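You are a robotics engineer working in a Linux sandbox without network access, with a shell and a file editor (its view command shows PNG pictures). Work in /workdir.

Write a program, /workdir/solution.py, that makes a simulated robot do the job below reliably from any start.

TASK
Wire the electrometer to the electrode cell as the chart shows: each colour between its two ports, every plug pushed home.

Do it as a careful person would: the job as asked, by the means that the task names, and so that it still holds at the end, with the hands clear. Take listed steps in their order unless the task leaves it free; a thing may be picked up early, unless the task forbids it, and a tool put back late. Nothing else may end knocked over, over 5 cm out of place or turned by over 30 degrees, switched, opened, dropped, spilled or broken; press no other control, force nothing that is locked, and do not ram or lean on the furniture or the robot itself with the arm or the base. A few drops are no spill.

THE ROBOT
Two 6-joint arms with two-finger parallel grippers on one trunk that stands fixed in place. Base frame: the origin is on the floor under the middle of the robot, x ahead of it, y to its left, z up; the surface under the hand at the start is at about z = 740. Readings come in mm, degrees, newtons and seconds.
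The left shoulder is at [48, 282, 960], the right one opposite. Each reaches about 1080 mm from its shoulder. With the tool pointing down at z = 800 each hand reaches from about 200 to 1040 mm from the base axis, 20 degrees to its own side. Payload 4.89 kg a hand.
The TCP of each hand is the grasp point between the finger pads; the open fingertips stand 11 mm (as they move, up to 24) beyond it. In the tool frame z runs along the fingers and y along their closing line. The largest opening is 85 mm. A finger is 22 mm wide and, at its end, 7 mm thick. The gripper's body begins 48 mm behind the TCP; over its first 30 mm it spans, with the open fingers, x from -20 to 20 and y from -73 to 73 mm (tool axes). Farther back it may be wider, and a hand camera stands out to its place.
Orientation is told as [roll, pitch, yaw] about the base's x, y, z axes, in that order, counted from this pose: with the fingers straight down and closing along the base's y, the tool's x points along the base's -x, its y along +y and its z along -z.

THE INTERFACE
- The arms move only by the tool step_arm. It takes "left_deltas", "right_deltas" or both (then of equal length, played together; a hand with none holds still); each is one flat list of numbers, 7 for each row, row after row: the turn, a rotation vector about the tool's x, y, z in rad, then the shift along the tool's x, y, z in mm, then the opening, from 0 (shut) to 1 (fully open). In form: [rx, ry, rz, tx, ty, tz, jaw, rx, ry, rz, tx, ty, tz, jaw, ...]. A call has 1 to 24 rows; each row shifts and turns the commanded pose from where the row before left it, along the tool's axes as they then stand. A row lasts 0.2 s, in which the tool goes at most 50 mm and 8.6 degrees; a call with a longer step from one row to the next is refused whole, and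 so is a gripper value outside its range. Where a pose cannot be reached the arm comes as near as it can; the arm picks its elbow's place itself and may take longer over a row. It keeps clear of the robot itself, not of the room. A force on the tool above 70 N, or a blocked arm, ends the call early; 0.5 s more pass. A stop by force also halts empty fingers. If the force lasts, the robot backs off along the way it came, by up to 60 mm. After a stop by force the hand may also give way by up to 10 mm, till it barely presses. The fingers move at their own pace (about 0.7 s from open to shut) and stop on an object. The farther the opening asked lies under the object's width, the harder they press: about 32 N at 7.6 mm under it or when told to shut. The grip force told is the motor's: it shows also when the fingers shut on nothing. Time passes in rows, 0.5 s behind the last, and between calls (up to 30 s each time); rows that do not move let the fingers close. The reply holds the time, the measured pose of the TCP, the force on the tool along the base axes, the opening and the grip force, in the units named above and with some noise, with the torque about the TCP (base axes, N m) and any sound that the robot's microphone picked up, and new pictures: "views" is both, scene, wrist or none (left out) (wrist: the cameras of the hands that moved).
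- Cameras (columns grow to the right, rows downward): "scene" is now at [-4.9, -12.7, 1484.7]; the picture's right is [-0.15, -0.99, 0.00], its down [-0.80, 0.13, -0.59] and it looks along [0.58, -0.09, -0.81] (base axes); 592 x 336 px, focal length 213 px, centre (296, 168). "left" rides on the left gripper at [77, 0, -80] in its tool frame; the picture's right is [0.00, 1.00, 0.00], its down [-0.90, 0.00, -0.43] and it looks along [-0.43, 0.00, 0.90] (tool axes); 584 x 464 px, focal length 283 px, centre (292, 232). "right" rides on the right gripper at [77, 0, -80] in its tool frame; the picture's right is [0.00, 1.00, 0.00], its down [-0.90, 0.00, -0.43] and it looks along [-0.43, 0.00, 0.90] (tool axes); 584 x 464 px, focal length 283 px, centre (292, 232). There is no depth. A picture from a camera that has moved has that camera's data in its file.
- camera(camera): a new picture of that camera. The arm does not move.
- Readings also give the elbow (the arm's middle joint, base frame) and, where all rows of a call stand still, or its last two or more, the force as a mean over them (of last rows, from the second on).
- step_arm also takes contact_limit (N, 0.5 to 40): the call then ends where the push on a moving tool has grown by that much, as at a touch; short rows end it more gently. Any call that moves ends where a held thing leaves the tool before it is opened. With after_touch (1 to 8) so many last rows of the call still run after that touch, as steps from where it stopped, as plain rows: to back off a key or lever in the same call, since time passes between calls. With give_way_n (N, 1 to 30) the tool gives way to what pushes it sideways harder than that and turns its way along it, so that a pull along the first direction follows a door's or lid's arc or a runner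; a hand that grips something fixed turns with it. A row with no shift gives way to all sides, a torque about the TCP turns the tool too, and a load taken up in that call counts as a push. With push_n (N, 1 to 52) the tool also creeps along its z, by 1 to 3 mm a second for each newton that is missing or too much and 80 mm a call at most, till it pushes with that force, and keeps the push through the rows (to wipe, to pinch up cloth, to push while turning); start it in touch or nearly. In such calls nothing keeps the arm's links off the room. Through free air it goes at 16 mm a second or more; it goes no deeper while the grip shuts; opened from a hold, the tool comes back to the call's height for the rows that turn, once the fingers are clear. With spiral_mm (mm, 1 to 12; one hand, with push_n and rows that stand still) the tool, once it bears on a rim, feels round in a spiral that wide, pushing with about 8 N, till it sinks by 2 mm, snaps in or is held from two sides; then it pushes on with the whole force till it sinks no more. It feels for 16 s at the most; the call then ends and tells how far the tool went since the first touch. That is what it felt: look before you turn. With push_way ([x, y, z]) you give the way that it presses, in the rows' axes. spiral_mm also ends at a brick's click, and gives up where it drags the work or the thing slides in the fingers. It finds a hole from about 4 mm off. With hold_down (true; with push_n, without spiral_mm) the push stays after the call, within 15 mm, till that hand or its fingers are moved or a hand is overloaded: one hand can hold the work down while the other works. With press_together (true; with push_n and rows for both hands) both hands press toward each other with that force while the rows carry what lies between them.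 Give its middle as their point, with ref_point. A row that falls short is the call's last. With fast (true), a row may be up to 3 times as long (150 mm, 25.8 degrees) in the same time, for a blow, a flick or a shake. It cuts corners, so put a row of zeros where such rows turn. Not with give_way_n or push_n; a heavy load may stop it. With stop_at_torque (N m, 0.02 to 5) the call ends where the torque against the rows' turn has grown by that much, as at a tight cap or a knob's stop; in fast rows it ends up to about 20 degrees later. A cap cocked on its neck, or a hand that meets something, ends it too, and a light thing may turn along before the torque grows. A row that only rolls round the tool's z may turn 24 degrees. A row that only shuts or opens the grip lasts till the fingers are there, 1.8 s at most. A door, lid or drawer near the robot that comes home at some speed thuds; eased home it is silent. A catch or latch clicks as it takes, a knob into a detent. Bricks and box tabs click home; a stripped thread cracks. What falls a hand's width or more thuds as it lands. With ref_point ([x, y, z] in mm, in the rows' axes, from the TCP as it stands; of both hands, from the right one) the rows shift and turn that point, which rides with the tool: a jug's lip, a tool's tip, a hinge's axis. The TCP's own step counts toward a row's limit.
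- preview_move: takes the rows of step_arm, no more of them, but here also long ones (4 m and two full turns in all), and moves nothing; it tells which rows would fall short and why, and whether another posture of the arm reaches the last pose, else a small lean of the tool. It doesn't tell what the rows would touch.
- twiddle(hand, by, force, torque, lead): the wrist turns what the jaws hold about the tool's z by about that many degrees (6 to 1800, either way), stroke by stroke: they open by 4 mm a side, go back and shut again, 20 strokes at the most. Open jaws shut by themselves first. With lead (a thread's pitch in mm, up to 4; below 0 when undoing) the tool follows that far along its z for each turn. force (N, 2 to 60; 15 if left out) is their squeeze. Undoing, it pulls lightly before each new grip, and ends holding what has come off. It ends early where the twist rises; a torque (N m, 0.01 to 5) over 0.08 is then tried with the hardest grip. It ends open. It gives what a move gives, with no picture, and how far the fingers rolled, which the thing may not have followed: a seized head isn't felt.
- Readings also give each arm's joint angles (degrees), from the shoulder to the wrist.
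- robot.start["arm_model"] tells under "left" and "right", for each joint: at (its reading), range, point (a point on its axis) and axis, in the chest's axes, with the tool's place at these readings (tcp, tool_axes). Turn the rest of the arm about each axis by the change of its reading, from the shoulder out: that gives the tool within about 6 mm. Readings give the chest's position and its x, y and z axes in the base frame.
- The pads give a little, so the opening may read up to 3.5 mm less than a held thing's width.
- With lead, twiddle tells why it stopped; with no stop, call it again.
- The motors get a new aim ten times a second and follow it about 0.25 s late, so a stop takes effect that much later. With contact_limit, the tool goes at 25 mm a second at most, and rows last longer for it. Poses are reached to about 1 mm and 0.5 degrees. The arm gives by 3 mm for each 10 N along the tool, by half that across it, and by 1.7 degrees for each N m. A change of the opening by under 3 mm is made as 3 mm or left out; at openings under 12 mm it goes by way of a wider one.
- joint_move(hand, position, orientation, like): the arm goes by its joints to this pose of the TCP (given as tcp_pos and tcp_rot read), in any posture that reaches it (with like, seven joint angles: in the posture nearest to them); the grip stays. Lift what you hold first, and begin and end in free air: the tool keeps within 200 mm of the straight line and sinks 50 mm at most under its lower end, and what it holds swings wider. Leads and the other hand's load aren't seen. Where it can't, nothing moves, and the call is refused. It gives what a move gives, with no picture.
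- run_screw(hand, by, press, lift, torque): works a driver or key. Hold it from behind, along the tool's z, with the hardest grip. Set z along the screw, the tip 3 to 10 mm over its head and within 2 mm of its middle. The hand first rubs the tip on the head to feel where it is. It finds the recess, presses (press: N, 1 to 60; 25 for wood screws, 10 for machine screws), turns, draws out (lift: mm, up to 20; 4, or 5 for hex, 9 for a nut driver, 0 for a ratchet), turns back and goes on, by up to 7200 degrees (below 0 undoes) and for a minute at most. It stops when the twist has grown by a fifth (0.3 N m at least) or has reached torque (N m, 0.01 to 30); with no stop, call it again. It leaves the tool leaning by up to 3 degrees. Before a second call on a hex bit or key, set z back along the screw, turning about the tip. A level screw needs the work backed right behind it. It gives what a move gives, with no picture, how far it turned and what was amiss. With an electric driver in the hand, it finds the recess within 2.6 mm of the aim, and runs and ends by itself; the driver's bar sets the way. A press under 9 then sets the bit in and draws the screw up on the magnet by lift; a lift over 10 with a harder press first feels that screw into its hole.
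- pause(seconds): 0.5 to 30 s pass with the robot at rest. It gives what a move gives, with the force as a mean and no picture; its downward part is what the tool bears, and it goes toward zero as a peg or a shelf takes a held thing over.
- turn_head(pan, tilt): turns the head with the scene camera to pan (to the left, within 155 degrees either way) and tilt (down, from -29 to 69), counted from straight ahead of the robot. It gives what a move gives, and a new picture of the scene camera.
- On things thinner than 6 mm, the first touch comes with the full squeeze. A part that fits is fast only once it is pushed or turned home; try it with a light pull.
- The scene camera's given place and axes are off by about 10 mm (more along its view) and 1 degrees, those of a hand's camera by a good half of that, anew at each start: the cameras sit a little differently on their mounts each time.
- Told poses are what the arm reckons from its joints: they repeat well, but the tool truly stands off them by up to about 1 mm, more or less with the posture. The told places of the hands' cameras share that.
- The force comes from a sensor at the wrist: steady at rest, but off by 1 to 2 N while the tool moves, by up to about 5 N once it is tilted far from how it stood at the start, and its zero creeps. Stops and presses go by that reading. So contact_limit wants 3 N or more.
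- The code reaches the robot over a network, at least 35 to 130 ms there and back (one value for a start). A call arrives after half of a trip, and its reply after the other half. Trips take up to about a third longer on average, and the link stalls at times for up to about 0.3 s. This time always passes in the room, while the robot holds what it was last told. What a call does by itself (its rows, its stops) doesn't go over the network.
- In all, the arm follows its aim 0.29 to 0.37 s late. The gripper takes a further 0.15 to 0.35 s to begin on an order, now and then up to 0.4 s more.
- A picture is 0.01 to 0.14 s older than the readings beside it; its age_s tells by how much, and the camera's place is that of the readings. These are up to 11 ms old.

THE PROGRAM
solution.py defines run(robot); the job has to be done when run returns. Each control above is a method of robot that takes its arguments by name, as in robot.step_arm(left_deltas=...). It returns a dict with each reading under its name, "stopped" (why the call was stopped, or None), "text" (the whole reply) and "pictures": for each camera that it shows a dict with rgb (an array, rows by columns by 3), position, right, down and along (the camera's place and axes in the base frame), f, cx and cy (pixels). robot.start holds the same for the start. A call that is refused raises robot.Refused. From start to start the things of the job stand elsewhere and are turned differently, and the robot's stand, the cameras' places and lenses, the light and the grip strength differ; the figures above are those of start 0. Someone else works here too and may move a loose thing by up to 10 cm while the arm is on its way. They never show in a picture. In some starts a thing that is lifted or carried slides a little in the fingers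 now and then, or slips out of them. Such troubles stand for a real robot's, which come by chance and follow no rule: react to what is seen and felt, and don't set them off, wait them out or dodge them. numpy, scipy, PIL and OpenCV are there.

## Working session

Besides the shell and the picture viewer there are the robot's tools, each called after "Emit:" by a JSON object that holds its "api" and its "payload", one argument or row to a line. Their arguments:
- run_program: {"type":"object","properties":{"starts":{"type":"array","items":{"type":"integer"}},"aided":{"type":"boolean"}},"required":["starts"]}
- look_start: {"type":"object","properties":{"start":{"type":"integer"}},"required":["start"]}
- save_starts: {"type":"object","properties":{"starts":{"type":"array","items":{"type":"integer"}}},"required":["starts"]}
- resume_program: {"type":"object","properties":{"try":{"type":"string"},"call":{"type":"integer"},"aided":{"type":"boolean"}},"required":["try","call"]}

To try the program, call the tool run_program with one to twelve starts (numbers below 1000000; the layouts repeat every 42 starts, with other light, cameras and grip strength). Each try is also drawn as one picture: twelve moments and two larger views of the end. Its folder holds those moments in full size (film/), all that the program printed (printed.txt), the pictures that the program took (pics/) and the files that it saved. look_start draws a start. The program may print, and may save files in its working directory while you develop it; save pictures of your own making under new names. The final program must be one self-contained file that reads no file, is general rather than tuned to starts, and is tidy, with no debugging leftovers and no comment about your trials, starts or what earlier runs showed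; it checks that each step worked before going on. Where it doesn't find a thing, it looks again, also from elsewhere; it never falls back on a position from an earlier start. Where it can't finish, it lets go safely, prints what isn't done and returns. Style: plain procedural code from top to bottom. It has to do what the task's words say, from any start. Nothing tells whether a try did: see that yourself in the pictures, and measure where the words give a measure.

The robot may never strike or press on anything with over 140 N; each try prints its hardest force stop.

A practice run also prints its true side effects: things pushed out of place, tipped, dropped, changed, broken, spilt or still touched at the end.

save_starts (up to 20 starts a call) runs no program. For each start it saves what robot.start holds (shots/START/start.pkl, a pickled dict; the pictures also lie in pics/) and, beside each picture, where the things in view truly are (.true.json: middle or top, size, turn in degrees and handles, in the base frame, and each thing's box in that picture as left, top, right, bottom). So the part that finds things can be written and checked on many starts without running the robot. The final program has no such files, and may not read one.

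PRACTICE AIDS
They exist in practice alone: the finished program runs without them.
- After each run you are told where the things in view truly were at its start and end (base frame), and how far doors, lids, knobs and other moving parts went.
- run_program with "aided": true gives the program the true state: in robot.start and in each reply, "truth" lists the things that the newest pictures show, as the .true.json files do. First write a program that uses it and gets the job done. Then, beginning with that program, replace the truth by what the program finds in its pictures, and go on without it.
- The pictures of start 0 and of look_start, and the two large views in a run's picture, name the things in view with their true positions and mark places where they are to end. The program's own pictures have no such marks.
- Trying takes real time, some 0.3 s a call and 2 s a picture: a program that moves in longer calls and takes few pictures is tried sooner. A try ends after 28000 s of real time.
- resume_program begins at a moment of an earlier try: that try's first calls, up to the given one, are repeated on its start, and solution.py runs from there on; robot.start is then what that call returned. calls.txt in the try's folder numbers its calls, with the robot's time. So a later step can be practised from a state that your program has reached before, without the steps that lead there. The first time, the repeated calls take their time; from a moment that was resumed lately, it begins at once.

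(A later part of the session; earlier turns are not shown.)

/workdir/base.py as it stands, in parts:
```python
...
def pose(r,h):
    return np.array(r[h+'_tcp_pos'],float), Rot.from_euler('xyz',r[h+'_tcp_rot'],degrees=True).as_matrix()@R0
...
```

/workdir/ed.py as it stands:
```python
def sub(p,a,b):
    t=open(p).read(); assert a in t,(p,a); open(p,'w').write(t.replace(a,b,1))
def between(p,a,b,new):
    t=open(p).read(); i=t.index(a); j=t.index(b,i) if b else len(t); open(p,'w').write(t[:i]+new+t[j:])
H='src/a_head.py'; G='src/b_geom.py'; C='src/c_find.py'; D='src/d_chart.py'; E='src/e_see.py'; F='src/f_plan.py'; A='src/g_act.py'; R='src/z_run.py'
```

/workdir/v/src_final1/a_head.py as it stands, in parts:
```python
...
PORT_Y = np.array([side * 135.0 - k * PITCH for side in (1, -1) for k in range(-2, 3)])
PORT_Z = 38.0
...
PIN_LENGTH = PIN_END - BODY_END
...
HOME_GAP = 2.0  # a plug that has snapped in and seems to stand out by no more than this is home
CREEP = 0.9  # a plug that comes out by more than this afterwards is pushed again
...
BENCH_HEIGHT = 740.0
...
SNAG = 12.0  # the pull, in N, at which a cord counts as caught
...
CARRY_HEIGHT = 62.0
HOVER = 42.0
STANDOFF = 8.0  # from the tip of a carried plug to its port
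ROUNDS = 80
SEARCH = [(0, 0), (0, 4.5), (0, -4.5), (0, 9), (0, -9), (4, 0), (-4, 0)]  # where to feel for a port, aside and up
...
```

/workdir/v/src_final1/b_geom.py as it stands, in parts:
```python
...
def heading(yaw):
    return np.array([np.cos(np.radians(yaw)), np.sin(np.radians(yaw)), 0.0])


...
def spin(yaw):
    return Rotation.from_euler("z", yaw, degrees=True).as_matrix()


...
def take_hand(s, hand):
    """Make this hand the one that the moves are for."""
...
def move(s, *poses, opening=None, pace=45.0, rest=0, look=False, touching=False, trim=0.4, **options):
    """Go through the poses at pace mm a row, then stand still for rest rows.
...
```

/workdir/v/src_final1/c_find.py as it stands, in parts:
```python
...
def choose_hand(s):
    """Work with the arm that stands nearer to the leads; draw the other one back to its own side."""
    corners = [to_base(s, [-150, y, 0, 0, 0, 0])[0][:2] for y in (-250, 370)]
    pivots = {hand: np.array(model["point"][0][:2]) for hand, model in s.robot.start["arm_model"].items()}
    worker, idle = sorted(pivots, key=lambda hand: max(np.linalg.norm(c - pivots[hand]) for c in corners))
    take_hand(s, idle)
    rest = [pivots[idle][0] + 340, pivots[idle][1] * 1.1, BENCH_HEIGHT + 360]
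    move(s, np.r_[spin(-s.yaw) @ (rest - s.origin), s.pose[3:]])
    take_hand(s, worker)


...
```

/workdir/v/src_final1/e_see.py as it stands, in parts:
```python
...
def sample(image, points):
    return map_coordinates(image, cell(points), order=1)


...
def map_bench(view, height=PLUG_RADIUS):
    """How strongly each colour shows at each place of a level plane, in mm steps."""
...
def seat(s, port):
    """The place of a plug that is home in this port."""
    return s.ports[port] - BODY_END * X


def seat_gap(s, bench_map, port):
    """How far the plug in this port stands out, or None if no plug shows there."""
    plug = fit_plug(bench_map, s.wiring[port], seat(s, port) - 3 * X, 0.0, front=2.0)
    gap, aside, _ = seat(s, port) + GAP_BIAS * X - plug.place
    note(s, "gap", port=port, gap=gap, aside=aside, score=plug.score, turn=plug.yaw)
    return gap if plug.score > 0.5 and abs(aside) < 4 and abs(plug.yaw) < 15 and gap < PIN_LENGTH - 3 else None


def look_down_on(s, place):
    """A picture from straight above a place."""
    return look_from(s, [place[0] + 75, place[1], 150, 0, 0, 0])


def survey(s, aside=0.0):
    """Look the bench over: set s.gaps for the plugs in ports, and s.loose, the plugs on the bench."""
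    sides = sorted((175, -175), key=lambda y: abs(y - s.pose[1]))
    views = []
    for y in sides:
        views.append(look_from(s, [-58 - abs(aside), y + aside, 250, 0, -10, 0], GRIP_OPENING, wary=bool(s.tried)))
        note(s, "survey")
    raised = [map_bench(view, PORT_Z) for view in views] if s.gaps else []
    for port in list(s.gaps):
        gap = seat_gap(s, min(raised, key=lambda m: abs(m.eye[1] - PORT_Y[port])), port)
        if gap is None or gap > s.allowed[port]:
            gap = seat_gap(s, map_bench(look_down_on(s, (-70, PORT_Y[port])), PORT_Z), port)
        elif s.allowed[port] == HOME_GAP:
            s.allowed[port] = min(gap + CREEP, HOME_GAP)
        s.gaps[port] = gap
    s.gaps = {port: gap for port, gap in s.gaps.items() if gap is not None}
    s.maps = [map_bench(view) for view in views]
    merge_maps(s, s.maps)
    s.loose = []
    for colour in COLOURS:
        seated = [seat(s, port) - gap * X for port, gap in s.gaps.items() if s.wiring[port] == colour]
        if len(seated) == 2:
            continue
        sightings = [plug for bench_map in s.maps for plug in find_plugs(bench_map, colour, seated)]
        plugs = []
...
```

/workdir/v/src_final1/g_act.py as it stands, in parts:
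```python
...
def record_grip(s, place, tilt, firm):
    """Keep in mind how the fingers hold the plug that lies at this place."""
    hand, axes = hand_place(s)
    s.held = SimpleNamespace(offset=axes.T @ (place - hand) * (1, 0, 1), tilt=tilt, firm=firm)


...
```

```bash
cd /workdir && cat src/f_plan* src/z_run* src/harness*
```

```text
# ---------------------------------------------------------------- planning

def fixed_obstacles():
    """Points on the boxes, on the cell's lid and knob, and on the apparatus to the left."""
    def block(xs, ys, zs):
        return np.array(list(product(xs, ys, zs)), float)

    fronts = np.r_[np.arange(-BOX_END, -26, 8), np.arange(27, BOX_END + 1, 8)]
    return np.vstack([block([0], fronts, [15, 35, 55, 68, 78]), block([20, 45, 70], fronts[::2], [78]),
                      block([10, 45], np.arange(-165, -100, 15), [90]), block([30, 50], [-145, -125], [106]),
                      block(np.arange(-150, 40, 10), [403], [8, 20]), block(np.arange(-150, 40, 15), [432], [45, 75]),
                      block(np.arange(-70, 40, 15), [408], np.arange(40, 260, 25))])


OBSTACLES = fixed_obstacles()


def obstacles_near(s, place, but=None):
    """Points on all that the hand must not touch near a place, apart from one plug."""
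    lengths, widths = np.arange(-24.0, 17, 8), [-PLUG_RADIUS, 0, PLUG_RADIUS]
    parts = [along_plug(seat(s, port), 0, np.arange(-48.0, 17, 8), widths) for port in s.gaps]
    parts += [along_plug(plug.place, plug.yaw, lengths, widths) for plug in s.loose if plug is not but]
    points = np.vstack([OBSTACLES] + [part.reshape(-1, 3) + rise * Z for part in parts for rise in (0, 4)])
    return points[np.linalg.norm((points - place)[:, :2], axis=1) < 160]


def clearance(pose, opening, points):
    """About how far the hand and its camera stay from these points."""
    x, y, z = ((points - pose[:3]) @ tool_axes(*pose[3:])).T
    back = FINGERTIP - z
    depth, width = hand_size(back, opening)
    hand = np.max([np.abs(x) - depth, 0.85 * (np.abs(y) - width), -back], axis=0)
    camera = np.max([np.abs(x - 65) - 40, np.abs(y) - 25, z + 60], axis=0)
    return np.minimum(hand, camera).min(initial=50.0)


def make_grip(s, place, yaw, tilt, roll, radius, lift, points, spread=0.0):
    """A grip on a round thing lying at this place, with the fingertips lift above the bench; None if it collides.

    What lies within spread of the thing is taken with it.  The grip's cost tells how doubtful it is,
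    its cover how far the fingertips reach past the thing's axis.
    """
    fingers = tool_axes(yaw, tilt, roll)[:, 2]
    tips = lift + 11 * abs(np.sin(np.radians(tilt))) + (radius + 7) * abs(np.sin(np.radians(roll)))
    cover = (tips - radius) / fingers[2]
    pose = np.r_[place + (cover - FINGERTIP) * fingers, yaw, tilt, roll]
    opening = GRIP_OPENING + 2 * (radius + spread - PLUG_RADIUS)
    room = clearance(pose, opening, points)
    if room < 0.5:
        return None
    widths = np.arange(radius + spread + 2.5, opening / 2 + 8, 1.5)
    footprints = along_plug(place, yaw, np.arange(-12.0, 13, 2), np.r_[-widths, widths])
    in_the_way = sample(s.clutter if lift < 2 * CORD_RADIUS else s.lumps, footprints).max()
    cost = 70 * np.clip(4 * in_the_way - 1, 0, 1) + 2 * max(0.0, 4 - room)
    for tried in s.tried:
        cost += 8 * (np.linalg.norm(pose[:3] - tried[:3]) < 20) + 25 * (np.abs(pose[:3] - tried[:3]).max() < 2.5)
    return SimpleNamespace(pose=pose, opening=opening, cover=cover, cost=cost)


def foreign_colour(s, colour, points):
    return max(sample(tint, points).max() for name, tint in s.tints.items() if name != colour)


def plug_grips(s, plug):
    """The ways to take a plug by its body, the best first; a firm one will do for pushing it home."""
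    points, grips = obstacles_near(s, plug.place, plug), []
    leans = [(8, 0, 0.3), (0, 0, 0.3), (0, 0, 4.3), (-12, 0, 0.0), (-22, 0, 0.0), (20, 0, 0.0)]
    leans += [(0, side * roll, 0.0) for roll in range(5, 30, 5) for side in (1, -1)]
    leans += [(tilt, roll, 0.0) for tilt in (-14, 14) for roll in (-14, 14)]
    for offset in (-6, -1, -11, 6, -16):
        place = plug.place + offset * heading(plug.yaw)
        crossed = foreign_colour(s, plug.colour, along_plug(place, plug.yaw, np.arange(-13.0, 14, 2), [-3, 3])) > 0.4
        for tilt, roll, lift in leans:
            grip = make_grip(s, place, plug.yaw, tilt, roll, PLUG_RADIUS, lift, points)
            if grip:
                grip.firm = grip.cover > 3 and tilt >= 0 and -12 < offset < (0 if tilt else -5)
                grip.cost += 70 * crossed + 0.5 * abs(offset + 6) + 3 * max(0.0, 5 - grip.cover) + abs(tilt - 8) / 8
                grips.append(grip)
    return sorted(grips, key=lambda grip: grip.cost)


def cord_grips(s, colour, path):
    """The ways to take a cord that runs along this path, alone or with others.

    Each tells its length along the path and the yaw back to the start.
    """
    grips = []
    for step, (place, yaw) in list(enumerate(path))[2:60:2]:
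        if place[0] < BENCH_EDGE + 8:
            continue
        points = obstacles_near(s, place)
        crossed = foreign_colour(s, colour, along_plug(place, yaw, np.arange(-12.0, 13, 2))) > 0.4
        for turn, (roll, spread) in product((180, 0), ((0, 0), (-8, 0), (8, 0), (0, 5), (0, 10), (0, 16))):
            grip = make_grip(s, place, yaw + turn, 0, roll, CORD_RADIUS, -0.5, points, spread)
            if grip:
                grip.length, grip.forward, grip.alone = 5.0 * (step + 1), wrap(yaw + 180), not (crossed or spread)
                grip.cost += 0.12 * grip.length + abs(roll) + (turn == 0) + spread + 25 * (not grip.alone)
                grips.append(grip)
    return grips


def first_reachable(s, grips):
    """The first grip that the arm can reach, with its pose turned as the wrist has to."""
    for grip, turn in product(grips[:120], (0, 7, -7)):
        pose = within_reach(s, grip.pose + (0, 0, 0, turn, 0, 0))
        if pose is not None and within_reach(s, drawn_back(pose, HOVER)) is not None:
            grip.pose = pose
            return grip
    return None


def hindrance(s, port, plug):
    """The trouble that this plug would make in this port: hiding plugs near the panels, or crossing its own cord."""
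    cost = abs(PORT_Y[port] - plug.place[1]) / 40
    for other in s.loose:
        if other is not plug:
            x, y, _ = other.place
            cost += np.interp(-x, [80, 110], [1, 0]) * np.interp(abs(y - PORT_Y[port]), [30, 70], [45, 0])
            other_is_left = (other.place - plug.place) @ heading(plug.yaw + 90) > 0
            cost += 10 * (other.colour == plug.colour and other_is_left == (PORT_Y[port] > 0))
    return cost


def filled_ports(s, colour):
    return [port for port in s.gaps if s.wiring[port] == colour]


def exposure(s, plug):
    """High for the last plug of a lead if it lies in the middle, where the next cords would bury it."""
    return len(filled_ports(s, plug.colour)) * np.interp(abs(plug.place[1]), [110, 200], [20, 0])


def urgency(s, plug):
    """Low for plugs to be taken soon: first those that could be swept off the bench, then those near the panels."""
    anchored = len(filled_ports(s, plug.colour))
    outermost = max(-other.place[0] for other in s.loose if other.colour == plug.colour)
    if not anchored and outermost > 160:
        return np.interp(outermost, [160, 220], [-12, -22])
    return np.interp(-plug.place[0], [30, 90, 110, 160, 200], [0, 6, 24, 24, 0]) - 8 * anchored


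def jostling(s, colour, place, goals):
    """The trouble of moving a plug, whose stiff cord drives its twin on, toward a panel or off the bench."""
    cost = 0.0
    for twin in s.loose:
        if twin.colour == colour and np.linalg.norm(twin.place - place) > 8:
            on_the_brink = np.interp(-(twin.place + 60 * heading(twin.yaw))[0], [215, 245], [0, 1])
            shove = np.interp((goals - place) @ heading(twin.yaw), [20, 160], [on_the_brink, 1])
            cost = shove * np.interp(-twin.place[0], [75, 130, 175, 205], [70, 15, 15, 60])
    return cost


def free_spot(s, colour, place, yaws, least, handle=0.0):
    """A clear place, least mm or more from this one, and one of the yaws for a plug held handle mm behind it."""
    crowding = blur(s.clutter + 3 * s.lumps, 4)
    spots = np.array(list(product(np.arange(-190.0, -95, 10), np.arange(-330.0, 340, 15), [PLUG_RADIUS])))
    distances = np.linalg.norm(spots - place, axis=1)
    costs = 0.4 * distances + 0.3 * np.abs(spots[:, 0] + 125) + 1000 * (distances < least)
    costs += 0.6 * jostling(s, colour, place, spots)
    for port in filled_ports(s, colour):
        costs += 1000 * (np.linalg.norm(spots - seat(s, port), axis=1) > CORD_LENGTH - 110)
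    options = []
    for yaw in yaws:
        hands = spots - handle * heading(yaw)
        astray = np.linalg.norm(hands - hands.clip((BENCH_EDGE + 10, -380, 0), (-70, 350, 10)), axis=1)
        around = along_plug(np.zeros(3), yaw, np.arange(-40.0, 41, 10), [-20, -10, 0, 10, 20]).reshape(-1, 3)
        crowd = sample(crowding, spots[:, None] + around).mean(axis=1)
        options += zip(costs + 900 * crowd + 5 * astray + 0.2 * abs(yaw - yaws[0]), spots, [yaw] * len(spots))
    options.sort(key=lambda option: option[0])
    for _, spot, yaw in options[:30]:
        if within_reach(s, [*spot[:2], 25, yaw, 0, 0]) is not None:
            return spot, yaw
    return options[0][1:]


def overhangs(s, colour):
    """The places where a cord of this colour runs over the front edge."""
    edge = along_plug(np.array([BENCH_EDGE + 3, 0, CORD_RADIUS]), 90, np.arange(-400.0, 400))
    shown = np.float32(sample(blur(s.tints[colour], 1.2), edge))
    return [edge[row, 0] for row, _ in peaks(shown, 31, 0.35)[:3]]


def lost_cord(s, colour):
    """The cord of a plug that does not show, traced back from where it was last seen to where it may rise to a port."""
    ends = [(plug.place, plug.yaw) for plug in s.loose if plug.colour == colour]
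    ends += [(onto(min(s.maps, key=lambda m: abs(m.eye[1] - PORT_Y[port])), seat(s, port)), 0.0)
             for port in filled_ports(s, colour)]
    if ends:
        path = trace_cord(s, colour, ends[0][0] + RELIEF_END * heading(ends[0][1]), ends[0][1] + 180)
    else:
        _, _, _, (column, row) = cv2.minMaxLoc(blur(s.tints[colour], 2))
        start = np.r_[MAP_CORNER + (row, column), CORD_RADIUS]
        path = max((trace_cord(s, colour, start, yaw) for yaw in range(0, 360, 45)), key=len)
    return [(place, yaw + 180) for place, yaw in path[:22:-1]]


def cord_step(s, colour, end, path, cost, rise):
    """The step, if there is one, that moves the end of a lead by the cord along this path."""
    grip = first_reachable(s, sorted(cord_grips(s, colour, path), key=lambda grip: grip.cost))
    return [(cost + grip.cost, pull_cord, (colour, end, grip, rise))] if grip else []


def tries_near(s, place):
    return sum(np.linalg.norm(place - tried[:3]) < 30 for tried in s.tried)


def list_steps(s):
    """All that could be done next, as (cost, action, its arguments)."""
    steps = [(30 * s.pushes[port] - 50, push_again, (port,)) for port, gap in s.gaps.items()
             if gap > s.allowed[port] and s.pushes[port] < 7]
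    for plug in s.loose:
        ports = [port for port, colour in s.wiring.items() if colour == plug.colour and port not in s.gaps]
        grips, cost = plug_grips(s, plug), urgency(s, plug)
        firm, best = first_reachable(s, [grip for grip in grips if grip.firm]), first_reachable(s, grips)
        for port in ports if firm else []:
            trouble = hindrance(s, port, plug) + jostling(s, plug.colour, plug.place, s.ports[port])
            steps.append((cost + firm.cost + trouble + 8 * s.setbacks[port], move_plug, (plug, firm, port)))
        twin_first = any(twin.colour == plug.colour and twin.place[0] > max(plug.place[0], -75) for twin in s.loose)
        cost = max(cost, 0) + 20 * twin_first - exposure(s, plug)
        if best and (plug.place[0] > -95 or not firm or firm.cost > best.cost + 15):
            steps.append((cost + best.cost + 20, move_plug, (plug, best, None)))
        if not best or best.cost > 15:
            path = trace_cord(s, plug.colour, plug.place + RELIEF_END * heading(plug.yaw), plug.yaw + 180)
            steps += cord_step(s, plug.colour, plug.place, path, cost + 35, 35)
    for colour in COLOURS:
        filled = filled_ports(s, colour)
        if len(filled) == 1:
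            steps.append((120 + 20 * tries_near(s, seat(s, filled[0])), lift_lead, filled))
        if sum(plug.colour == colour for plug in s.loose) + len(filled) < 2:
            steps += [(10 + 25 * tries_near(s, edge), fetch_up, (colour, edge)) for edge in overhangs(s, colour)]
            path = lost_cord(s, colour)
            steps += cord_step(s, colour, path[0][0], path, 70, 100) if path else []
    return steps


# ---------------------------------------------------------------- the job

def open_ports(s):
    return [port for port in s.wiring if port not in s.gaps or s.gaps[port] > s.allowed[port]]


def wire_up(s):
    """Look, do the most promising step, and so on till every plug is seen to be home."""
    idle = 0
    for _ in range(ROUNDS):
        survey(s, aside=(0, 40, -40)[idle % 3])
        if not open_ports(s):
            return
        steps = list_steps(s)
        if min((step[0] for step in steps), default=np.inf) > 65:
            look_closer(s)
            steps = list_steps(s)
        idle = 0 if steps else idle + 1
        if idle > 3:
            break
        if steps:
            _, action, arguments = min(steps, key=lambda step: step[0])
            note(s, "step", action=action.__name__, cost=_, what=arguments, steps=steps)
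            action(s, *arguments)
    raise Stuck("no way was found to go on")


def hands_off(s):
    """Put down what the hand still holds, and raise it clear of the leads."""
    take_hand(s, s.hand)
    if 1.5 < grip_width(s) < 16 and s.pose[0] < -PIN_END - 8:
        move(s, np.r_[s.pose[:2], FINGERTIP, s.pose[3:]], opening=SQUEEZE, pace=6, contact_limit=5)
    let_go(s)
    move(s, drawn_back(s.pose, max(0.0, 2 * TRAVEL_HEIGHT - s.pose[2])), contact_limit=SNAG)


def run(robot):
    s = SimpleNamespace(robot=robot, reply=robot.start, hand=None, mount=np.zeros(6), heard=[], wiring={}, gaps={},
                        loose=[], tried=[], setbacks=[0] * len(PORT_Y), allowed={}, pushes={})
    try:
        find_bench(s)
        calibrate(s)
        note(s, "cal")
        read_chart(s)
        wire_up(s)
        move(s, nearest_reachable(s, np.r_[s.pose[0], 0, s.pose[2:]]), contact_limit=SNAG)
    except (Stuck, robot.Refused) as trouble:
        left = [f"the {s.wiring[port]} plug for port {port + 1} from the left" for port in sorted(open_ports(s))]
        print(f"Not done, because {trouble}. Not home: {', '.join(left) or 'all plugs'}.")
        if s.hand:
            hands_off(s)
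    else:
        print("All ten plugs are home.")




# ======== development harness
import pickle, time, traceback
LOG=[]
def _short(v):
    if isinstance(v,SimpleNamespace):
        if hasattr(v,'colour'): return '%s@%s/%.0f'%(v.colour,v.place[:2].round().astype(int).tolist(),v.yaw)
        return 'grip(c%.0f t%.0f r%.0f)'%(v.cost,v.pose[4],v.pose[5])
    if isinstance(v,np.ndarray): return str(v.round(1).tolist())
    if isinstance(v,(tuple,list)): return '('+' '.join(_short(x) for x in v)+')'
    if isinstance(v,(float,np.floating)): return '%.2f'%v
    if callable(v): return v.__name__
    return str(v)
TXT=open('notes.txt','w')
def note(s,tag,**kw):
    if tag=='inhand': s.robot.camera(camera=s.hand)
    if tag=='step':
        kw['steps']=[_short(x) for x in sorted(kw['steps'],key=lambda x:x[0])[:12]]; kw['what']=_short(kw['what'])
        kw['loose']=[(p.colour,p.place.copy(),p.yaw,p.score) for p in s.loose]; kw['gaps']=dict(s.gaps); kw['failed']=list(s.tried); kw['setbacks']=list(s.setbacks); kw['wiring']=s.wiring
    print(CALLS[0],'t%.0f'%s.reply['t'],tag,*['%s=%s'%(k,_short(v)) for k,v in kw.items() if k not in('steps','loose','failed','wiring','held','setbacks','gaps')],file=TXT,flush=True)
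    LOG.append(dict(kind='note',tag=tag,call=CALLS[0],origin=s.origin.copy(),yaw=s.yaw,mount=s.mount.copy(),ports=getattr(s,'ports',None),pic=LAST[0],**kw))
CALLS=[0]; LAST=[None]
class Spy:
    def __init__(self,robot):
        self._r=robot; self.start=robot.start; self.Refused=robot.Refused
        LOG.append(dict(kind='start',reply=self._slim(robot.start)))
    def _slim(self,r):
        r=dict(r)
        if r.get('pictures'):
            r['pictures']={k:{**v,'rgb':cv2.imencode('.png',np.asarray(v['rgb']))[1]} for k,v in r['pictures'].items()}
            LAST[0]=len(LOG)
        return r
    def __getattr__(self,name):
        def call(**kw):
            r=getattr(self._r,name)(**kw); CALLS[0]+=1
            LOG.append(dict(kind='call',name=name,call=CALLS[0],args=kw,reply=self._slim(r)))
            return r
        return call
_run=run
def run(robot):
    t0=time.time()
    try:
        _run(Spy(robot))
    finally:
        pickle.dump(LOG,open('log.pkl','wb'))
        print('real %.0f cpu %.0f'%(time.time()-t0,time.process_time()))
```

```bash
cd /workdir && cat src/g_act*; cat final.py; cat src/d_chart*
```

```text
# ---------------------------------------------------------------- handling the leads

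def close_on(s, grip, squeeze=SQUEEZE):
    """Lower the open fingers onto a grip and close them; returns whether they got down."""
    above = drawn_back(grip.pose, HOVER)
    down = move(s, above, grip.pose, opening=grip.opening, pace=6, touching=True, contact_limit=10)
    if not down and s.pose[2] > grip.pose[2] + 4.5:
        return False
    move(s, grip.pose if down else drawn_back(s.pose, 0.5), opening=squeeze, rest=2, touching=True)
    return True


def holds_plug(s):
    """Whether the fingers hold a plug, and no cord beside it."""
    return 11.0 < grip_width(s) < 13.4


def holds_anything(s):
    return grip_width(s) > s.opening + 1.5


def let_go(s, opening=GRIP_OPENING):
    move(s, s.pose, opening=opening, rest=2, touching=True)


def record_grip(s, place, tilt, firm):
    """Keep in mind how the fingers hold the plug that lies at this place."""
    hand, axes = hand_place(s)
    s.held = SimpleNamespace(offset=axes.T @ (place - hand) * (1, 0, 1), tilt=tilt, firm=firm)


def take_plug(s, plug, grip, firm):
    """Look at the plug again from close by, grip it, firmly if asked and possible, and draw it from under any cord.

    Returns whether it is held.
    """
    look_from(s, drawn_back(grip.pose, HOVER), GRIP_OPENING)
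    bench_map = map_bench(s.view)
    seen = fit_plug(bench_map, plug.colour, plug.place, plug.yaw)
    note(s, "hover", colour=plug.colour, was=(plug.place, plug.yaw), now=(seen.place, seen.yaw), score=seen.score)
    better = None
    if seen.score > 0.55:
        plug.place, plug.yaw = seen.place, seen.yaw
        merge_maps(s, s.maps + [bench_map])
        grips = sorted(plug_grips(s, plug), key=lambda other: other.cost - 25 * (firm and other.firm))
        better = first_reachable(s, grips)
    first_try = all(np.linalg.norm(grip.pose[:3] - tried[:3]) > 20 for tried in s.tried)
    if not better or (first_try and better.cost > grip.cost + 40) or abs(better.pose[3] - grip.pose[3]) > 30:
        s.tried.append(grip.pose)
        return False
    note(s, "grip", pose=better.pose, cost=better.cost, cover=better.cover)
    s.tried.append(better.pose)
    if not (close_on(s, better) and holds_plug(s)):
        return False
    record_grip(s, plug.place, better.pose[4], better.firm)
    withdrawn = s.pose + np.r_[4 * Z - 42 * heading(plug.yaw), 0, 0, 0]
    beside_pin = along_plug(plug.place, plug.yaw, np.arange(23.0, PIN_END, 2), [-5, 5])
    over_pin = sample(s.clutter, beside_pin).max(axis=0).min() > 0.45
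    over_body = foreign_colour(s, plug.colour, along_plug(plug.place, plug.yaw, np.arange(0.0, 24, 2))) > 0.4
    if (over_pin or over_body) and clearance(withdrawn, GRIP_OPENING, obstacles_near(s, withdrawn[:3], plug)) > 0:
        move(s, s.pose + np.r_[4 * Z, 0, 0, 0], withdrawn, contact_limit=SNAG)
    return holds_plug(s)


def holding_pose(s, place, yaw):
    """The pose of the hand that brings the held plug to this place and yaw."""
    return np.r_[place - tool_axes(yaw, s.held.tilt, 0) @ s.held.offset, yaw, s.held.tilt, 0]


def haul(s, *poses, limit=SNAG):
    """Take a held lead through the poses; where a cord catches, stop and slacken it.  Returns whether it got there."""
    start = s.pose
    arrived = move(s, *poses, pace=32, contact_limit=limit)
    if not arrived and s.reply["stopped"] and holds_anything(s):
        note(s, "caught", force=hand_force(s), pose=s.pose)
        back = (start - s.pose)[:2]
        move(s, s.pose + np.r_[back * min(1.0, 30 / (np.linalg.norm(back) + 1)), 0, 0, 0, 0], contact_limit=limit)
    return arrived


def carry(s, place, yaw, limit=SNAG):
    """Lift the held plug over the others, and bring it to this place and yaw."""
    goal = holding_pose(s, place, yaw)
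    turned = within_reach(s, goal)
    goal = goal if turned is None else turned
    height = goal[2] + CARRY_HEIGHT - place[2]
    lifted = drawn_back(s.pose, max(height - s.pose[2], 0.0))
    clear = np.r_[min(lifted[0], -60), lifted[1], height, lifted[3], goal[4:]]
    clear[:2] = nearest_reachable(s, clear)[:2]
    return haul(s, lifted, clear, np.r_[goal[:2], height, goal[3:]], goal, limit=limit) and holds_plug(s)


def lay_down(s, colour, place, yaw):
    """Put the held plug down at a clear spot near this place."""
    spot, yaw = free_spot(s, colour, place, np.clip(yaw, -90, 90) * np.array([1, 0.6, 0.2]), 25)
    note(s, "lay", spot=spot, turn=yaw)
    if holds_anything(s):
        carry(s, spot + 8 * Z, yaw)
    if holds_anything(s):
        low = np.r_[min(s.pose[0], -70), s.pose[1], holding_pose(s, spot, yaw)[2] + 0.5, s.pose[3:]]
        move(s, np.r_[low[:2], s.pose[2:]], low, pace=6, contact_limit=5)
    let_go(s)


def trail_cord(s, *poses):
    """Take the held cord through the poses; if it catches, lower it where it is."""
    if not haul(s, *poses, limit=8):
        above = np.r_[min(s.pose[0], -70), s.pose[1:]]
        move(s, above, np.r_[above[:2], min(above[2], FINGERTIP + 50), above[3:]], pace=12, contact_limit=8)


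def pull_cord(s, colour, end, grip, rise):
    """Draw a plug that cannot be taken into the open by its cord: back along the cord, then up and to a clear spot.

    A cord that is taken together with others is only drawn back.
    """
    s.tried.append(grip.pose)
    look_from(s, drawn_back(grip.pose, HOVER), grip.opening)
    note(s, "cord", pose=grip.pose, length=grip.length, opening=grip.opening)
    if close_on(s, grip, 0.0) and holds_anything(s):
        low = drawn_back(s.pose, 6)
        drawn = low - np.r_[(45 if grip.alone else 80) * heading(grip.forward), 0, 0, 0]
        drawn[0] = min(drawn[0], max(low[0], -70))
        poses = [low, drawn if clearance(drawn, 4, obstacles_near(s, drawn[:3])) > 0 else low]
        if grip.alone:
            handle = grip.length - RELIEF_END
            spot, yaw = free_spot(s, colour, end, grip.forward + np.array([0, -30, 30, -60, 60]), 50, handle)
            note(s, "lay", spot=spot, turn=yaw)
            high = drawn_back(poses[-1], rise)
            high[0] = min(high[0], -70)
            goal = (spot - handle * heading(yaw)).clip((BENCH_EDGE + 10, -380, 0), (-80, 350, 10))
            goal = np.r_[goal[:2], low[2], low[3] + yaw - grip.forward, 0, 0]
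            poses += [high, np.r_[goal[:2], high[2], goal[3:]], goal]
        trail_cord(s, *poses)
    let_go(s, grip.opening)


def grip_overhang(s, edge):
    """Feel with the fingers for a cord that hangs below this place of the front edge; returns whether it is held."""
    for out in (18, 32, 46):
        above = np.array([BENCH_EDGE - out, edge[1], TRAVEL_HEIGHT, 0, 0, 0])
        below = np.r_[above[:2], FINGERTIP - 55, above[3:]]
        if move(s, above, opening=45) and move(s, below, pace=8, contact_limit=6):
            move(s, below, opening=0.0, rest=2)
            note(s, "grope", pose=s.pose, width=grip_width(s))
            if holds_anything(s):
                return True
        let_go(s, 45)
        move(s, *rise_clear(s), rest=1, contact_limit=SNAG)
    return False


def fetch_up(s, colour, edge):
    """Haul up a plug that hangs over the front edge, as high as its cord allows, and trail it onto the bench."""
    s.tried.append(np.r_[edge, 0, 0, 0])
    if grip_overhang(s, edge):
        anchors = [seat(s, port) + RELIEF_END * X for port in filled_ports(s, colour)]
        anchor = anchors[0] if anchors else np.array([-60, edge[1], PORT_Z])
        radius = np.linalg.norm(edge - anchor)
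        side = np.sign(anchor[1] - edge[1] if abs(anchor[1] - edge[1]) > 60 else 0.1 - anchor[1])
        top = nearest_reachable(s, np.r_[anchor + (0.4 * min(radius, 250), 0, 0.9 * radius + FINGERTIP), 0, 0, 0])
        aside = np.array([-90, np.clip(anchor[1] + 0.9 * radius * side, -330, 330), 130, 0, 0, 0])
        haul(s, s.pose + np.r_[70 * Z, 0, 0, 0], top, limit=8)
        trail_cord(s, aside, aside - np.r_[85 * Z, 0, 0, 0])
        let_go(s)


def resistance(s, *poses):
    """Go through the poses with the held plug; returns the force with which the port or the panel pushes back."""
    move(s, *poses, pace=7, rest=1, touching=True)
    note(s, "press", force=hand_force(s) - s.rest_force, pose=s.pose)
    return (s.rest_force - hand_force(s))[0]


def rocked(pose, pivot, turn):
    """The pose tilted about a point."""
    return np.r_[pivot + tool_axes(0, turn, 0) @ TOOL_DOWN @ (pose[:3] - pivot), pose[3], pose[4] + turn, pose[5]]


def enter_port(s, port):
    """Feel for the port with the pin of the held plug, and rock the plug till the pin slides half way in.

    Returns whether it did.
    """
    start, slack = s.pose, 1.5 * min(s.setbacks[port], 3)
    for aside, up in SEARCH:
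        lined_up = start + (0, aside, up, 0, 0, 0)
        if resistance(s, np.r_[start[0], s.pose[1:]], lined_up, ahead(lined_up, STANDOFF + 6)) < 10:
            break
    else:
        return False
    half_way = ahead(lined_up, STANDOFF + PIN_LENGTH / 2 + 0.5)
    if resistance(s, half_way) < 9.5 + slack:
        return True
    nose_up, nose_down = np.arange(4, 31 - start[4], 4), -np.arange(4, 13 + start[4], 4)[:4]
    for turn in np.r_[nose_down, nose_up] if up < 0 else np.r_[nose_up, nose_down]:
        if resistance(s, rocked(half_way, s.ports[port] + 5 * X, turn)) < 5.5 + slack:
            return True
    return False


def push_home(s, port, distance):
    """Push the held plug, whose pin is in the port, about so far till it snaps in; returns whether it was resisted."""
    start = s.pose
    for beyond in (4, 7, 10):
        went = move(s, ahead(start, distance + beyond), pace=5, touching=True, contact_limit=30)
        force = (s.rest_force - hand_force(s))[0]
        note(s, "push", gap=start[0] + distance - hand_place(s)[0][0], force=hand_force(s) - s.rest_force, heard=list(s.heard))
        if any("snap" in sound for sound in s.heard):
            s.allowed[port] = HOME_GAP
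        if not went or force > (16 if s.heard else 21):
            break
    return force > 15


def release(s):
    """Stop pushing and open the fingers."""
    move(s, np.r_[hand_place(s)[0] - 0.5 * X, s.pose[3:]], opening=GRIP_OPENING, rest=3, touching=True)


def connect(s, port):
    """Bring the held plug to its port and push it in; returns whether it is in."""
    before = seat(s, port) - (PIN_LENGTH + STANDOFF) * X
    if not carry(s, before, 0, SNAG + 4 * min(s.setbacks[port], 3)):
        return False
    move(s, s.pose, rest=1, trim=0.9)
    note(s, "inhand", held=s.held.__dict__, port=port, colour=s.wiring[port])
    outside, s.rest_force, s.heard = s.pose, hand_force(s), []
    if not (enter_port(s, port) and holds_plug(s)):
        move(s, ahead(s.pose, -PIN_LENGTH), ahead(outside, -15), pace=10)
        return False
    s.gaps[port], s.allowed[port], s.pushes[port] = 0.0, -np.inf, 0
    push_home(s, port, PIN_LENGTH / 2 - 0.5)
    release(s)
    return True


def deliver(s, port):
    """Connect the held plug, or lay it down again if it will not go in."""
    if not connect(s, port):
        s.setbacks[port] += 1
        lay_down(s, s.wiring[port], hand_place(s)[0] * (1, 1, 0) + PLUG_RADIUS * Z, wrap(s.pose[3]))


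def move_plug(s, plug, grip, port):
    """Take a plug to its port; without a port or a firm grip, take it to a clear spot."""
    if not take_plug(s, plug, grip, firm=port is not None):
        if s.opening == SQUEEZE:
            let_go(s)
    elif port is None or not s.held.firm:
        lay_down(s, plug.colour, plug.place, plug.yaw)
    else:
        deliver(s, port)


def grip_seated(s, port):
    """Close the fingers on the plug in this port, each time at another place; returns whether they got down to it."""
    behind = s.gaps[port] + (6, 11, 1)[s.pushes[port] % 3]
    s.pushes[port] += 1
    pose = np.r_[seat(s, port) - behind * X + (5 - FINGERTIP) * tool_axes(0, 8, 0)[:, 2], 0, 8, 0]
    look_from(s, drawn_back(pose, HOVER), GRIP_OPENING)
    s.rest_force, s.heard = hand_force(s), []
    return close_on(s, SimpleNamespace(pose=pose, opening=GRIP_OPENING))


def draw_out(s, port):
    """Draw the gripped plug out of its port, and dip its nose so that a cord that hangs on its pin falls off."""
    record_grip(s, seat(s, port) - s.gaps.pop(port) * X, s.pose[4], True)
    move(s, ahead(s.pose, -PIN_LENGTH - STANDOFF), pace=6, touching=True, contact_limit=30)
    high = holding_pose(s, np.array([-90, PORT_Y[port], 80]), 0)
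    dipped = nearest_reachable(s, high - (0, 0, 0, 0, 50, 0))
    haul(s, high, dipped, ahead(dipped, -30), ahead(high, -30))


def push_again(s, port):
    """Take hold of a plug that stands out of its port or has not snapped in, and push it home.

    If two pushes have not helped, the plug is connected anew.  One that has snapped in and
    goes no deeper is home, though cords that lie across it may make it seem to stand out a little.
    """
    gap, pushes = s.gaps[port], s.pushes[port]
    nearly_home = np.isfinite(s.allowed[port]) and gap < HOME_GAP + 0.5 * min(pushes + 1, 3)
    down = grip_seated(s, port)
    gripped = down and holds_plug(s)
    if gripped and pushes >= 2 and not nearly_home:
        draw_out(s, port)
        deliver(s, port)
        return
    if down and not holds_anything(s):
        del s.gaps[port]
    elif (push_home(s, port, gap) if gripped else pushes >= 2) and nearly_home and not s.heard:
        s.allowed[port] = max(gap + CREEP, HOME_GAP)
    release(s)


def lift_lead(s, port):
    """Free a plug that is buried or lost: draw out its twin, lift the lead by it, and lay the lead over the others."""
    s.tried.append(np.r_[seat(s, port), 0, 0, 0])
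    if not (grip_seated(s, port) and holds_plug(s)):
        release(s)
        return
    draw_out(s, port)
    near = np.sign(PORT_Y[port])
    tops = [within_reach(s, [-100, 260 * side, height, 0, tilt, 0])
            for height, side, tilt in product((590, 520, 460, 300), (near, -near), (s.held.tilt, 30))]
    top = next((top for top in tops if top is not None), s.pose)
    pair = [other for other in s.wiring if s.wiring[other] == s.wiring[port]]
    goal = max(pair, key=lambda other: abs(PORT_Y[other] - top[1]))
    note(s, "lift", top=top, goal=goal)
    haul(s, top)
    haul(s, nearest_reachable(s, [-100, PORT_Y[goal], 150, 0, s.held.tilt, 0]))
    deliver(s, goal)


import glob,re,ast
t=''.join(open(f).read() for f in sorted(glob.glob('src/[a-g]_*.py'))+['src/z_run.py'])
t=''.join(l for l in t.splitlines(True) if not l.strip().startswith('note('))
t=re.sub(r'\n{4,}','\n\n\n',t).rstrip('\n')+'\n'
open('solution.py','w').write(t)
tree=ast.parse(t)
loads={n.id for n in ast.walk(tree) if isinstance(n,ast.Name) and isinstance(n.ctx,ast.Load)}
top=set()
for n in tree.body:
    if isinstance(n,(ast.FunctionDef,ast.ClassDef)): top.add(n.name)
    elif isinstance(n,ast.Assign): top|={x.id for tg in n.targets for x in ast.walk(tg) if isinstance(x,ast.Name)}
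    elif isinstance(n,(ast.Import,ast.ImportFrom)): top|={(a.asname or a.name) for a in n.names}
print('unused top:',top-loads-{'run'})
import builtins
for n in tree.body:
    if isinstance(n,ast.FunctionDef):
        st={x.id for x in ast.walk(n) if isinstance(x,ast.Name) and isinstance(x.ctx,ast.Store)}|{a.arg for x in ast.walk(n) if isinstance(x,ast.arguments) for a in x.args+([x.vararg] if x.vararg else [])+([x.kwarg] if x.kwarg else [])+x.kwonlyargs}|{x.name for x in ast.walk(n) if isinstance(x,(ast.FunctionDef,ast.ExceptHandler)) and x is not n}
        ld={x.id for x in ast.walk(n) if isinstance(x,ast.Name) and isinstance(x.ctx,ast.Load)}
        if st-ld-{'_'}: print(n.name,'unused',st-ld-{'_'})
        if ld-st-top-set(dir(builtins)): print(n.name,'UNDEFINED',ld-st-top-set(dir(builtins)))
        if st&top: print(n.name,'shadows',st&top)
at=[x for x in ast.walk(tree) if isinstance(x,ast.Attribute)]
kw={k.arg for x in ast.walk(tree) if isinstance(x,ast.Call) and getattr(x.func,'id','')=='SimpleNamespace' for k in x.keywords}
print('attrs never read:',({x.attr for x in at if isinstance(x.ctx,ast.Store)}|kw)-{x.attr for x in at if isinstance(x.ctx,ast.Load)})
print(len(t.splitlines()),'lines; longest',max(map(len,t.splitlines())),'; over 120:',sum(len(l)>120 for l in t.splitlines()))
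# ---------------------------------------------------------------- reading the chart

def chroma(rgb):
    """Hue and strength of white-balanced colours, as complex numbers."""
    red, green, blue = np.moveaxis(rgb, -1, 0)
    return (red - (green + blue) / 2) + 0.866j * (green - blue)


def chart_lines(view):
    """The two end dots of each of the five lines on the chart, or None."""
    corner = CHART_PLACE + 240 * Y - 200 * CHART_DOWN
    level = np.log(flatten(view, view.rgb.mean(axis=2), corner, -Y, CHART_DOWN, (480, 400)) + 15)
    solid = cv2.dilate(blur(level, 1.0), cv2.getStructuringElement(cv2.MORPH_ELLIPSE, (9, 9)))
    spots = blur(solid, 12) - blur(solid, 3)
    grid = np.array([(end * CHART_LINE / 2, line * CHART_ROW) for line in range(-2, 3) for end in (-1, 1)])
    near = cv2.dilate(spots, np.ones((9, 9)))
    row, column = np.unravel_index(np.argmax(sum(shifted(near.clip(0, 0.3), *dot) for dot in grid)), near.shape)
    dots = []
    for left, top in (grid + (column - 10, row - 10)).round().astype(int):
        patch = spots[max(top, 0):top + 21, max(left, 0):left + 21]
        if patch.shape != (21, 21) or patch.max() < 0.1:
            return None
        down, across = np.unravel_index(np.argmax(patch), patch.shape)
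        dots.append(corner - (left + across) * Y + (top + down) * CHART_DOWN)
    return np.reshape(dots, (-1, 2, 3))


def line_colours(view, lines):
    """How well each line of the chart shows each colour."""
    scores = []
    for left, right in lines:
        corner = 0.8 * left + 0.2 * right - 10 * CHART_DOWN
        strip = np.median(flatten(view, view.rgb, corner, (right - left) / 100, CHART_DOWN, (60, 21)), axis=1)
        shade = chroma(strip[9:12].mean(axis=0) / strip[[0, 1, -2, -1]].max(axis=0))
        scores.append([(shade * np.exp(-1j * np.radians(HUES[colour][0]))).real if colour in HUES else 0.15 - abs(shade)
                       for colour in COLOURS])
    return np.array(scores)


def lettering(view, middle, down, step, size):
    """The dark print round a point of an upright face, with the strokes of the letters brought out."""
    corner = middle + step * (size[0] / 2 * Y - size[1] / 2 * down)
    grey = flatten(view, view.rgb.mean(axis=2), corner, -step * Y, step * down, size)
    ink = 1 - blur(grey, 1.0) / (blur(cv2.morphologyEx(grey, cv2.MORPH_CLOSE, np.ones((21, 21))), 3) + 1)
    return ink - 0.6 * cv2.GaussianBlur(ink, (0, 0), 6, sigmaY=0.1)


def word_likeness(chart_view, words, label_view, ports):
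    """How much each word of the chart looks like the label over each port."""
    labels = [lettering(label_view, port + LABEL_RISE * Z, -Z, 0.3, (136, 40)) for port in ports]
    scores = []
    for word in words:
        sizes = [lettering(chart_view, word, CHART_DOWN, step, (160, 56)) for step in np.arange(0.66, 1.05, 0.03)]
        scores.append([max(cv2.matchTemplate(size, label, cv2.TM_CCOEFF_NORMED).max() for size in sizes)
                       for label in labels])
    return np.array(scores)


def clear_match(scores, margin):
    """The column that goes with each row, or None if another matching is nearly as good."""
    rows = range(len(scores))
    ranking = sorted(permutations(rows), key=lambda columns: -scores[rows, columns].sum())
    return ranking[0] if scores[rows, ranking[0]].sum() - scores[rows, ranking[1]].sum() > margin else None


def read_chart(s):
    """Set s.wiring, the colour that belongs into each port, by matching the chart's words to the ports' labels."""
    for aside, rise in ((0, 0), (30, 20), (-30, 10), (60, -15)):
        labels = {side: look_from(s, [-70, PORT_Y[5 * side + 2] + aside / 2, 140 + rise, 0, 22, 0], FULL_OPENING)
                  for side in (0, 1)}
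        view = look_from(s, [-20, aside - 60, 365 + rise, 0, 55, 0])
        note(s, "chart")
        lines = chart_lines(view)
        if lines is None:
            continue
        colours = clear_match(line_colours(view, lines), 0.06)
        ports = [clear_match(word_likeness(view, lines[:, side] + outward * WORD_OFFSET * Y, labels[side],
                                           s.ports[5 * side:5 * side + 5]), 0.25)
                 for side, outward in enumerate((1, -1))]
        if colours and all(ports):
            s.wiring = {5 * side + port: COLOURS[colour]
                        for side in (0, 1) for port, colour in zip(ports[side], colours)}
            return
    raise Stuck("the chart could not be read")
```

```bash
cd /workdir && python3 - <<'EOF'
from ed import *
sub(C,'''    """Work with the arm that stands nearer to the leads; draw the other one back to its own side."""''','''    """Work with the arm that stands nearer to the leads; swing the other one out to its own side, away from them."""''')
between(C,"    rest = [pivots[idle][0] + 340","    take_hand(s, worker)",'''    for swing in range(7, 70, 10):
        rest = np.r_[pivots[idle], BENCH_HEIGHT + 360] + (340 + swing) * heading(swing * np.sign(pivots[idle][1]))
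        rest = np.r_[spin(-s.yaw) @ (rest - s.origin), s.pose[3:]]
        if not move(s, rest, contact_limit=SNAG) or abs(rest[1]) > PARKED_Y:
            break
''')
sub(H,'''HOVER = 42.0
''','''HOVER = 42.0
PARKED_Y = 680.0  # so far aside the idle hand is out of the other arm's way
''')
sub(E,'''    return gap if plug.score > 0.5 and abs(aside) < 4 and abs(plug.yaw) < 15 and gap < PIN_LENGTH - 3 else None
''','''    shows = plug.score > (0.5 if port in s.gaps else 0.7)
    return gap if shows and abs(aside) < 4 and abs(plug.yaw) < 15 and gap < PIN_LENGTH - 3 else None
''')
sub(E,'''def survey(s, aside=0.0):
''','''def check_port(s, bench_map, port):
    """How far the plug in this port stands out, or None; what seems amiss in the map is looked at from close by."""
    gap = seat_gap(s, bench_map, port)
    if gap is not None and gap <= s.allowed[port]:
        if s.allowed[port] == HOME_GAP:
            s.allowed[port] = min(gap + CREEP, HOME_GAP)
    elif gap is not None or port in s.gaps:
        closer = map_bench(look_down_on(s, (-70, PORT_Y[port])), PORT_Z)
        gap = seat_gap(s, closer, port) if sample(closer.seen, [seat(s, port)])[0] else s.gaps.get(port)
    return gap


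def survey(s, aside=0.0):
''')
between(E,"    raised = [map_bench(view, PORT_Z)","    s.maps = [map_bench(view)",'''    raised = [map_bench(view, PORT_Z) for view in views]
    gaps = [check_port(s, min(raised, key=lambda m: abs(m.eye[1] - y)), port) for port, y in enumerate(PORT_Y)]
    s.gaps = {port: gap for port, gap in enumerate(gaps) if gap is not None}
''')
sub(A,'''    record_grip(s, seat(s, port) - s.gaps.pop(port) * X, s.pose[4], True)
''','''    record_grip(s, seat(s, port) - s.gaps.pop(port) * X, s.pose[4], True)
    s.allowed[port] = -np.inf
''')
sub(R,'''loose=[], tried=[], setbacks=[0] * len(PORT_Y), allowed={}, pushes={})''','''loose=[], tried=[], setbacks=[0] * 10, pushes=[0] * 10, allowed=[-np.inf] * 10)''')
EOF
diff -r v/src_final1 src; ls runs | tail -30; ls runs/*025* 2>/dev/null | head -40
```

```text
diff -r v/src_final1/a_head.py src/a_head.py
57a58
> PARKED_Y = 680.0  # so far aside the idle hand is out of the other arm's way
diff -r v/src_final1/c_find.py src/c_find.py
37c37
<     """Work with the arm that stands nearer to the leads; draw the other one back to its own side."""
---
>     """Work with the arm that stands nearer to the leads; swing the other one out to its own side, away from them."""
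42,43c42,46
<     rest = [pivots[idle][0] + 340, pivots[idle][1] * 1.1, BENCH_HEIGHT + 360]
<     move(s, np.r_[spin(-s.yaw) @ (rest - s.origin), s.pose[3:]])
---
>     for swing in range(7, 70, 10):
>         rest = np.r_[pivots[idle], BENCH_HEIGHT + 360] + (340 + swing) * heading(swing * np.sign(pivots[idle][1]))
>         rest = np.r_[spin(-s.yaw) @ (rest - s.origin), s.pose[3:]]
>         if not move(s, rest, contact_limit=SNAG) or abs(rest[1]) > PARKED_Y:
>             break
diff -r v/src_final1/e_see.py src/e_see.py
160c160,161
<     return gap if plug.score > 0.5 and abs(aside) < 4 and abs(plug.yaw) < 15 and gap < PIN_LENGTH - 3 else None
---
>     shows = plug.score > (0.5 if port in s.gaps else 0.7)
>     return gap if shows and abs(aside) < 4 and abs(plug.yaw) < 15 and gap < PIN_LENGTH - 3 else None
167a169,180
> def check_port(s, bench_map, port):
>     """How far the plug in this port stands out, or None; what seems amiss in the map is looked at from close by."""
>     gap = seat_gap(s, bench_map, port)
>     if gap is not None and gap <= s.allowed[port]:
>         if s.allowed[port] == HOME_GAP:
>             s.allowed[port] = min(gap + CREEP, HOME_GAP)
>     elif gap is not None or port in s.gaps:
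>         closer = map_bench(look_down_on(s, (-70, PORT_Y[port])), PORT_Z)
>         gap = seat_gap(s, closer, port) if sample(closer.seen, [seat(s, port)])[0] else s.gaps.get(port)
>     return gap
> 
> 
175,183c188,190
<     raised = [map_bench(view, PORT_Z) for view in views] if s.gaps else []
<     for port in list(s.gaps):
<         gap = seat_gap(s, min(raised, key=lambda m: abs(m.eye[1] - PORT_Y[port])), port)
<         if gap is None or gap > s.allowed[port]:
<             gap = seat_gap(s, map_bench(look_down_on(s, (-70, PORT_Y[port])), PORT_Z), port)
<         elif s.allowed[port] == HOME_GAP:
<             s.allowed[port] = min(gap + CREEP, HOME_GAP)
<         s.gaps[port] = gap
<     s.gaps = {port: gap for port, gap in s.gaps.items() if gap is not None}
---
>     raised = [map_bench(view, PORT_Z) for view in views]
>     gaps = [check_port(s, min(raised, key=lambda m: abs(m.eye[1] - y)), port) for port, y in enumerate(PORT_Y)]
>     s.gaps = {port: gap for port, gap in enumerate(gaps) if gap is not None}
diff -r v/src_final1/g_act.py src/g_act.py
268a269
>     s.allowed[port] = -np.inf
diff -r v/src_final1/z_run.py src/z_run.py
39c39
<                         loose=[], tried=[], setbacks=[0] * len(PORT_Y), allowed={}, pushes={})
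---
>                         loose=[], tried=[], setbacks=[0] * 10, pushes=[0] * 10, allowed=[-np.inf] * 10)
022_start53
022_start55
022_start61
022_start65
023_start55
024_start103
024_start107
024_start44
024_start46
024_start47
024_start57
024_start58
024_start64
024_start66
024_start70
024_start95
024_start97
025_start30
025_start31
025_start32
025_start33
025_start34
025_start35
025_start36
025_start37
025_start38
025_start39
025_start40
025_start41
026_start32
runs/025_start30:
calls.txt
film
film.png
pics
printed.txt
solution.py

runs/025_start31:
calls.txt
film
film.png
pics
printed.txt
solution.py

runs/025_start32:
calls.txt
film
film.png
pics
printed.txt
solution.py

runs/025_start33:
calls.txt
film
film.png
pics
printed.txt
solution.py

runs/025_start34:
calls.txt
film
film.png
pics
printed.txt
solution.py
```

```bash
cd /workdir && cat runs/025_start30/printed.txt | head -40; wc -l runs/025_start30/calls.txt; grep -n -i "force\|stop" runs/025_start30/calls.txt | cut -c1-200 | head -30; head -5 runs/025_start30/calls.txt | cut -c1-300; ls runs/025_start30/pics | wc -l; cat seq.py
```

```text
All ten plugs are home.
298 runs/025_start30/calls.txt
1 11.6 s step_arm
2 14.5 s step_arm
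3 18.0 s step_arm
4 20.4 s step_arm
5 23.6 s step_arm
214
import sys,glob,cv2,numpy as np,json
# survey pairs of a try without a log: python3 seq.py RUN from to [scale]
run=sys.argv[1]; a,b=int(sys.argv[2]),int(sys.argv[3]); sc=float(sys.argv[4]) if len(sys.argv)>4 else 0.5
num=lambda f:int(f.split('/')[-1].split('_')[0])
fs=sorted(glob.glob(f'runs/{run}/pics/*_left.png'),key=num)
J={f:json.load(open(f[:-3]+'json')) for f in fs}
high=[f for f in fs if 1060<J[f]['position'][2]<1100 and J[f]['along'][2]<-0.93 and a<=num(f)<=b]
tiles=[]
for f,g in zip(high,high[1:]):
    if num(g)-num(f)!=1: continue
    pair=sorted((f,g),key=lambda h:-np.array(J[h]['position'])@np.array(J[h]['right']))
    ims=[cv2.rotate(cv2.imread(h),cv2.ROTATE_180) for h in pair]
    t=cv2.resize(np.hstack([ims[0][170:420,110:455],ims[1][170:420,130:470]]),None,fx=sc,fy=sc,interpolation=cv2.INTER_AREA)
    cv2.putText(t,str(num(g)),(4,t.shape[0]-6),0,0.5,(255,255,255),1); tiles.append(t)
n=max(1,1620//tiles[0].shape[1])
while len(tiles)%n: tiles.append(tiles[0]*0)
cv2.imwrite('v/a.png',np.vstack([np.hstack(tiles[i:i+n]) for i in range(0,len(tiles),n)])); print(len(tiles))
```

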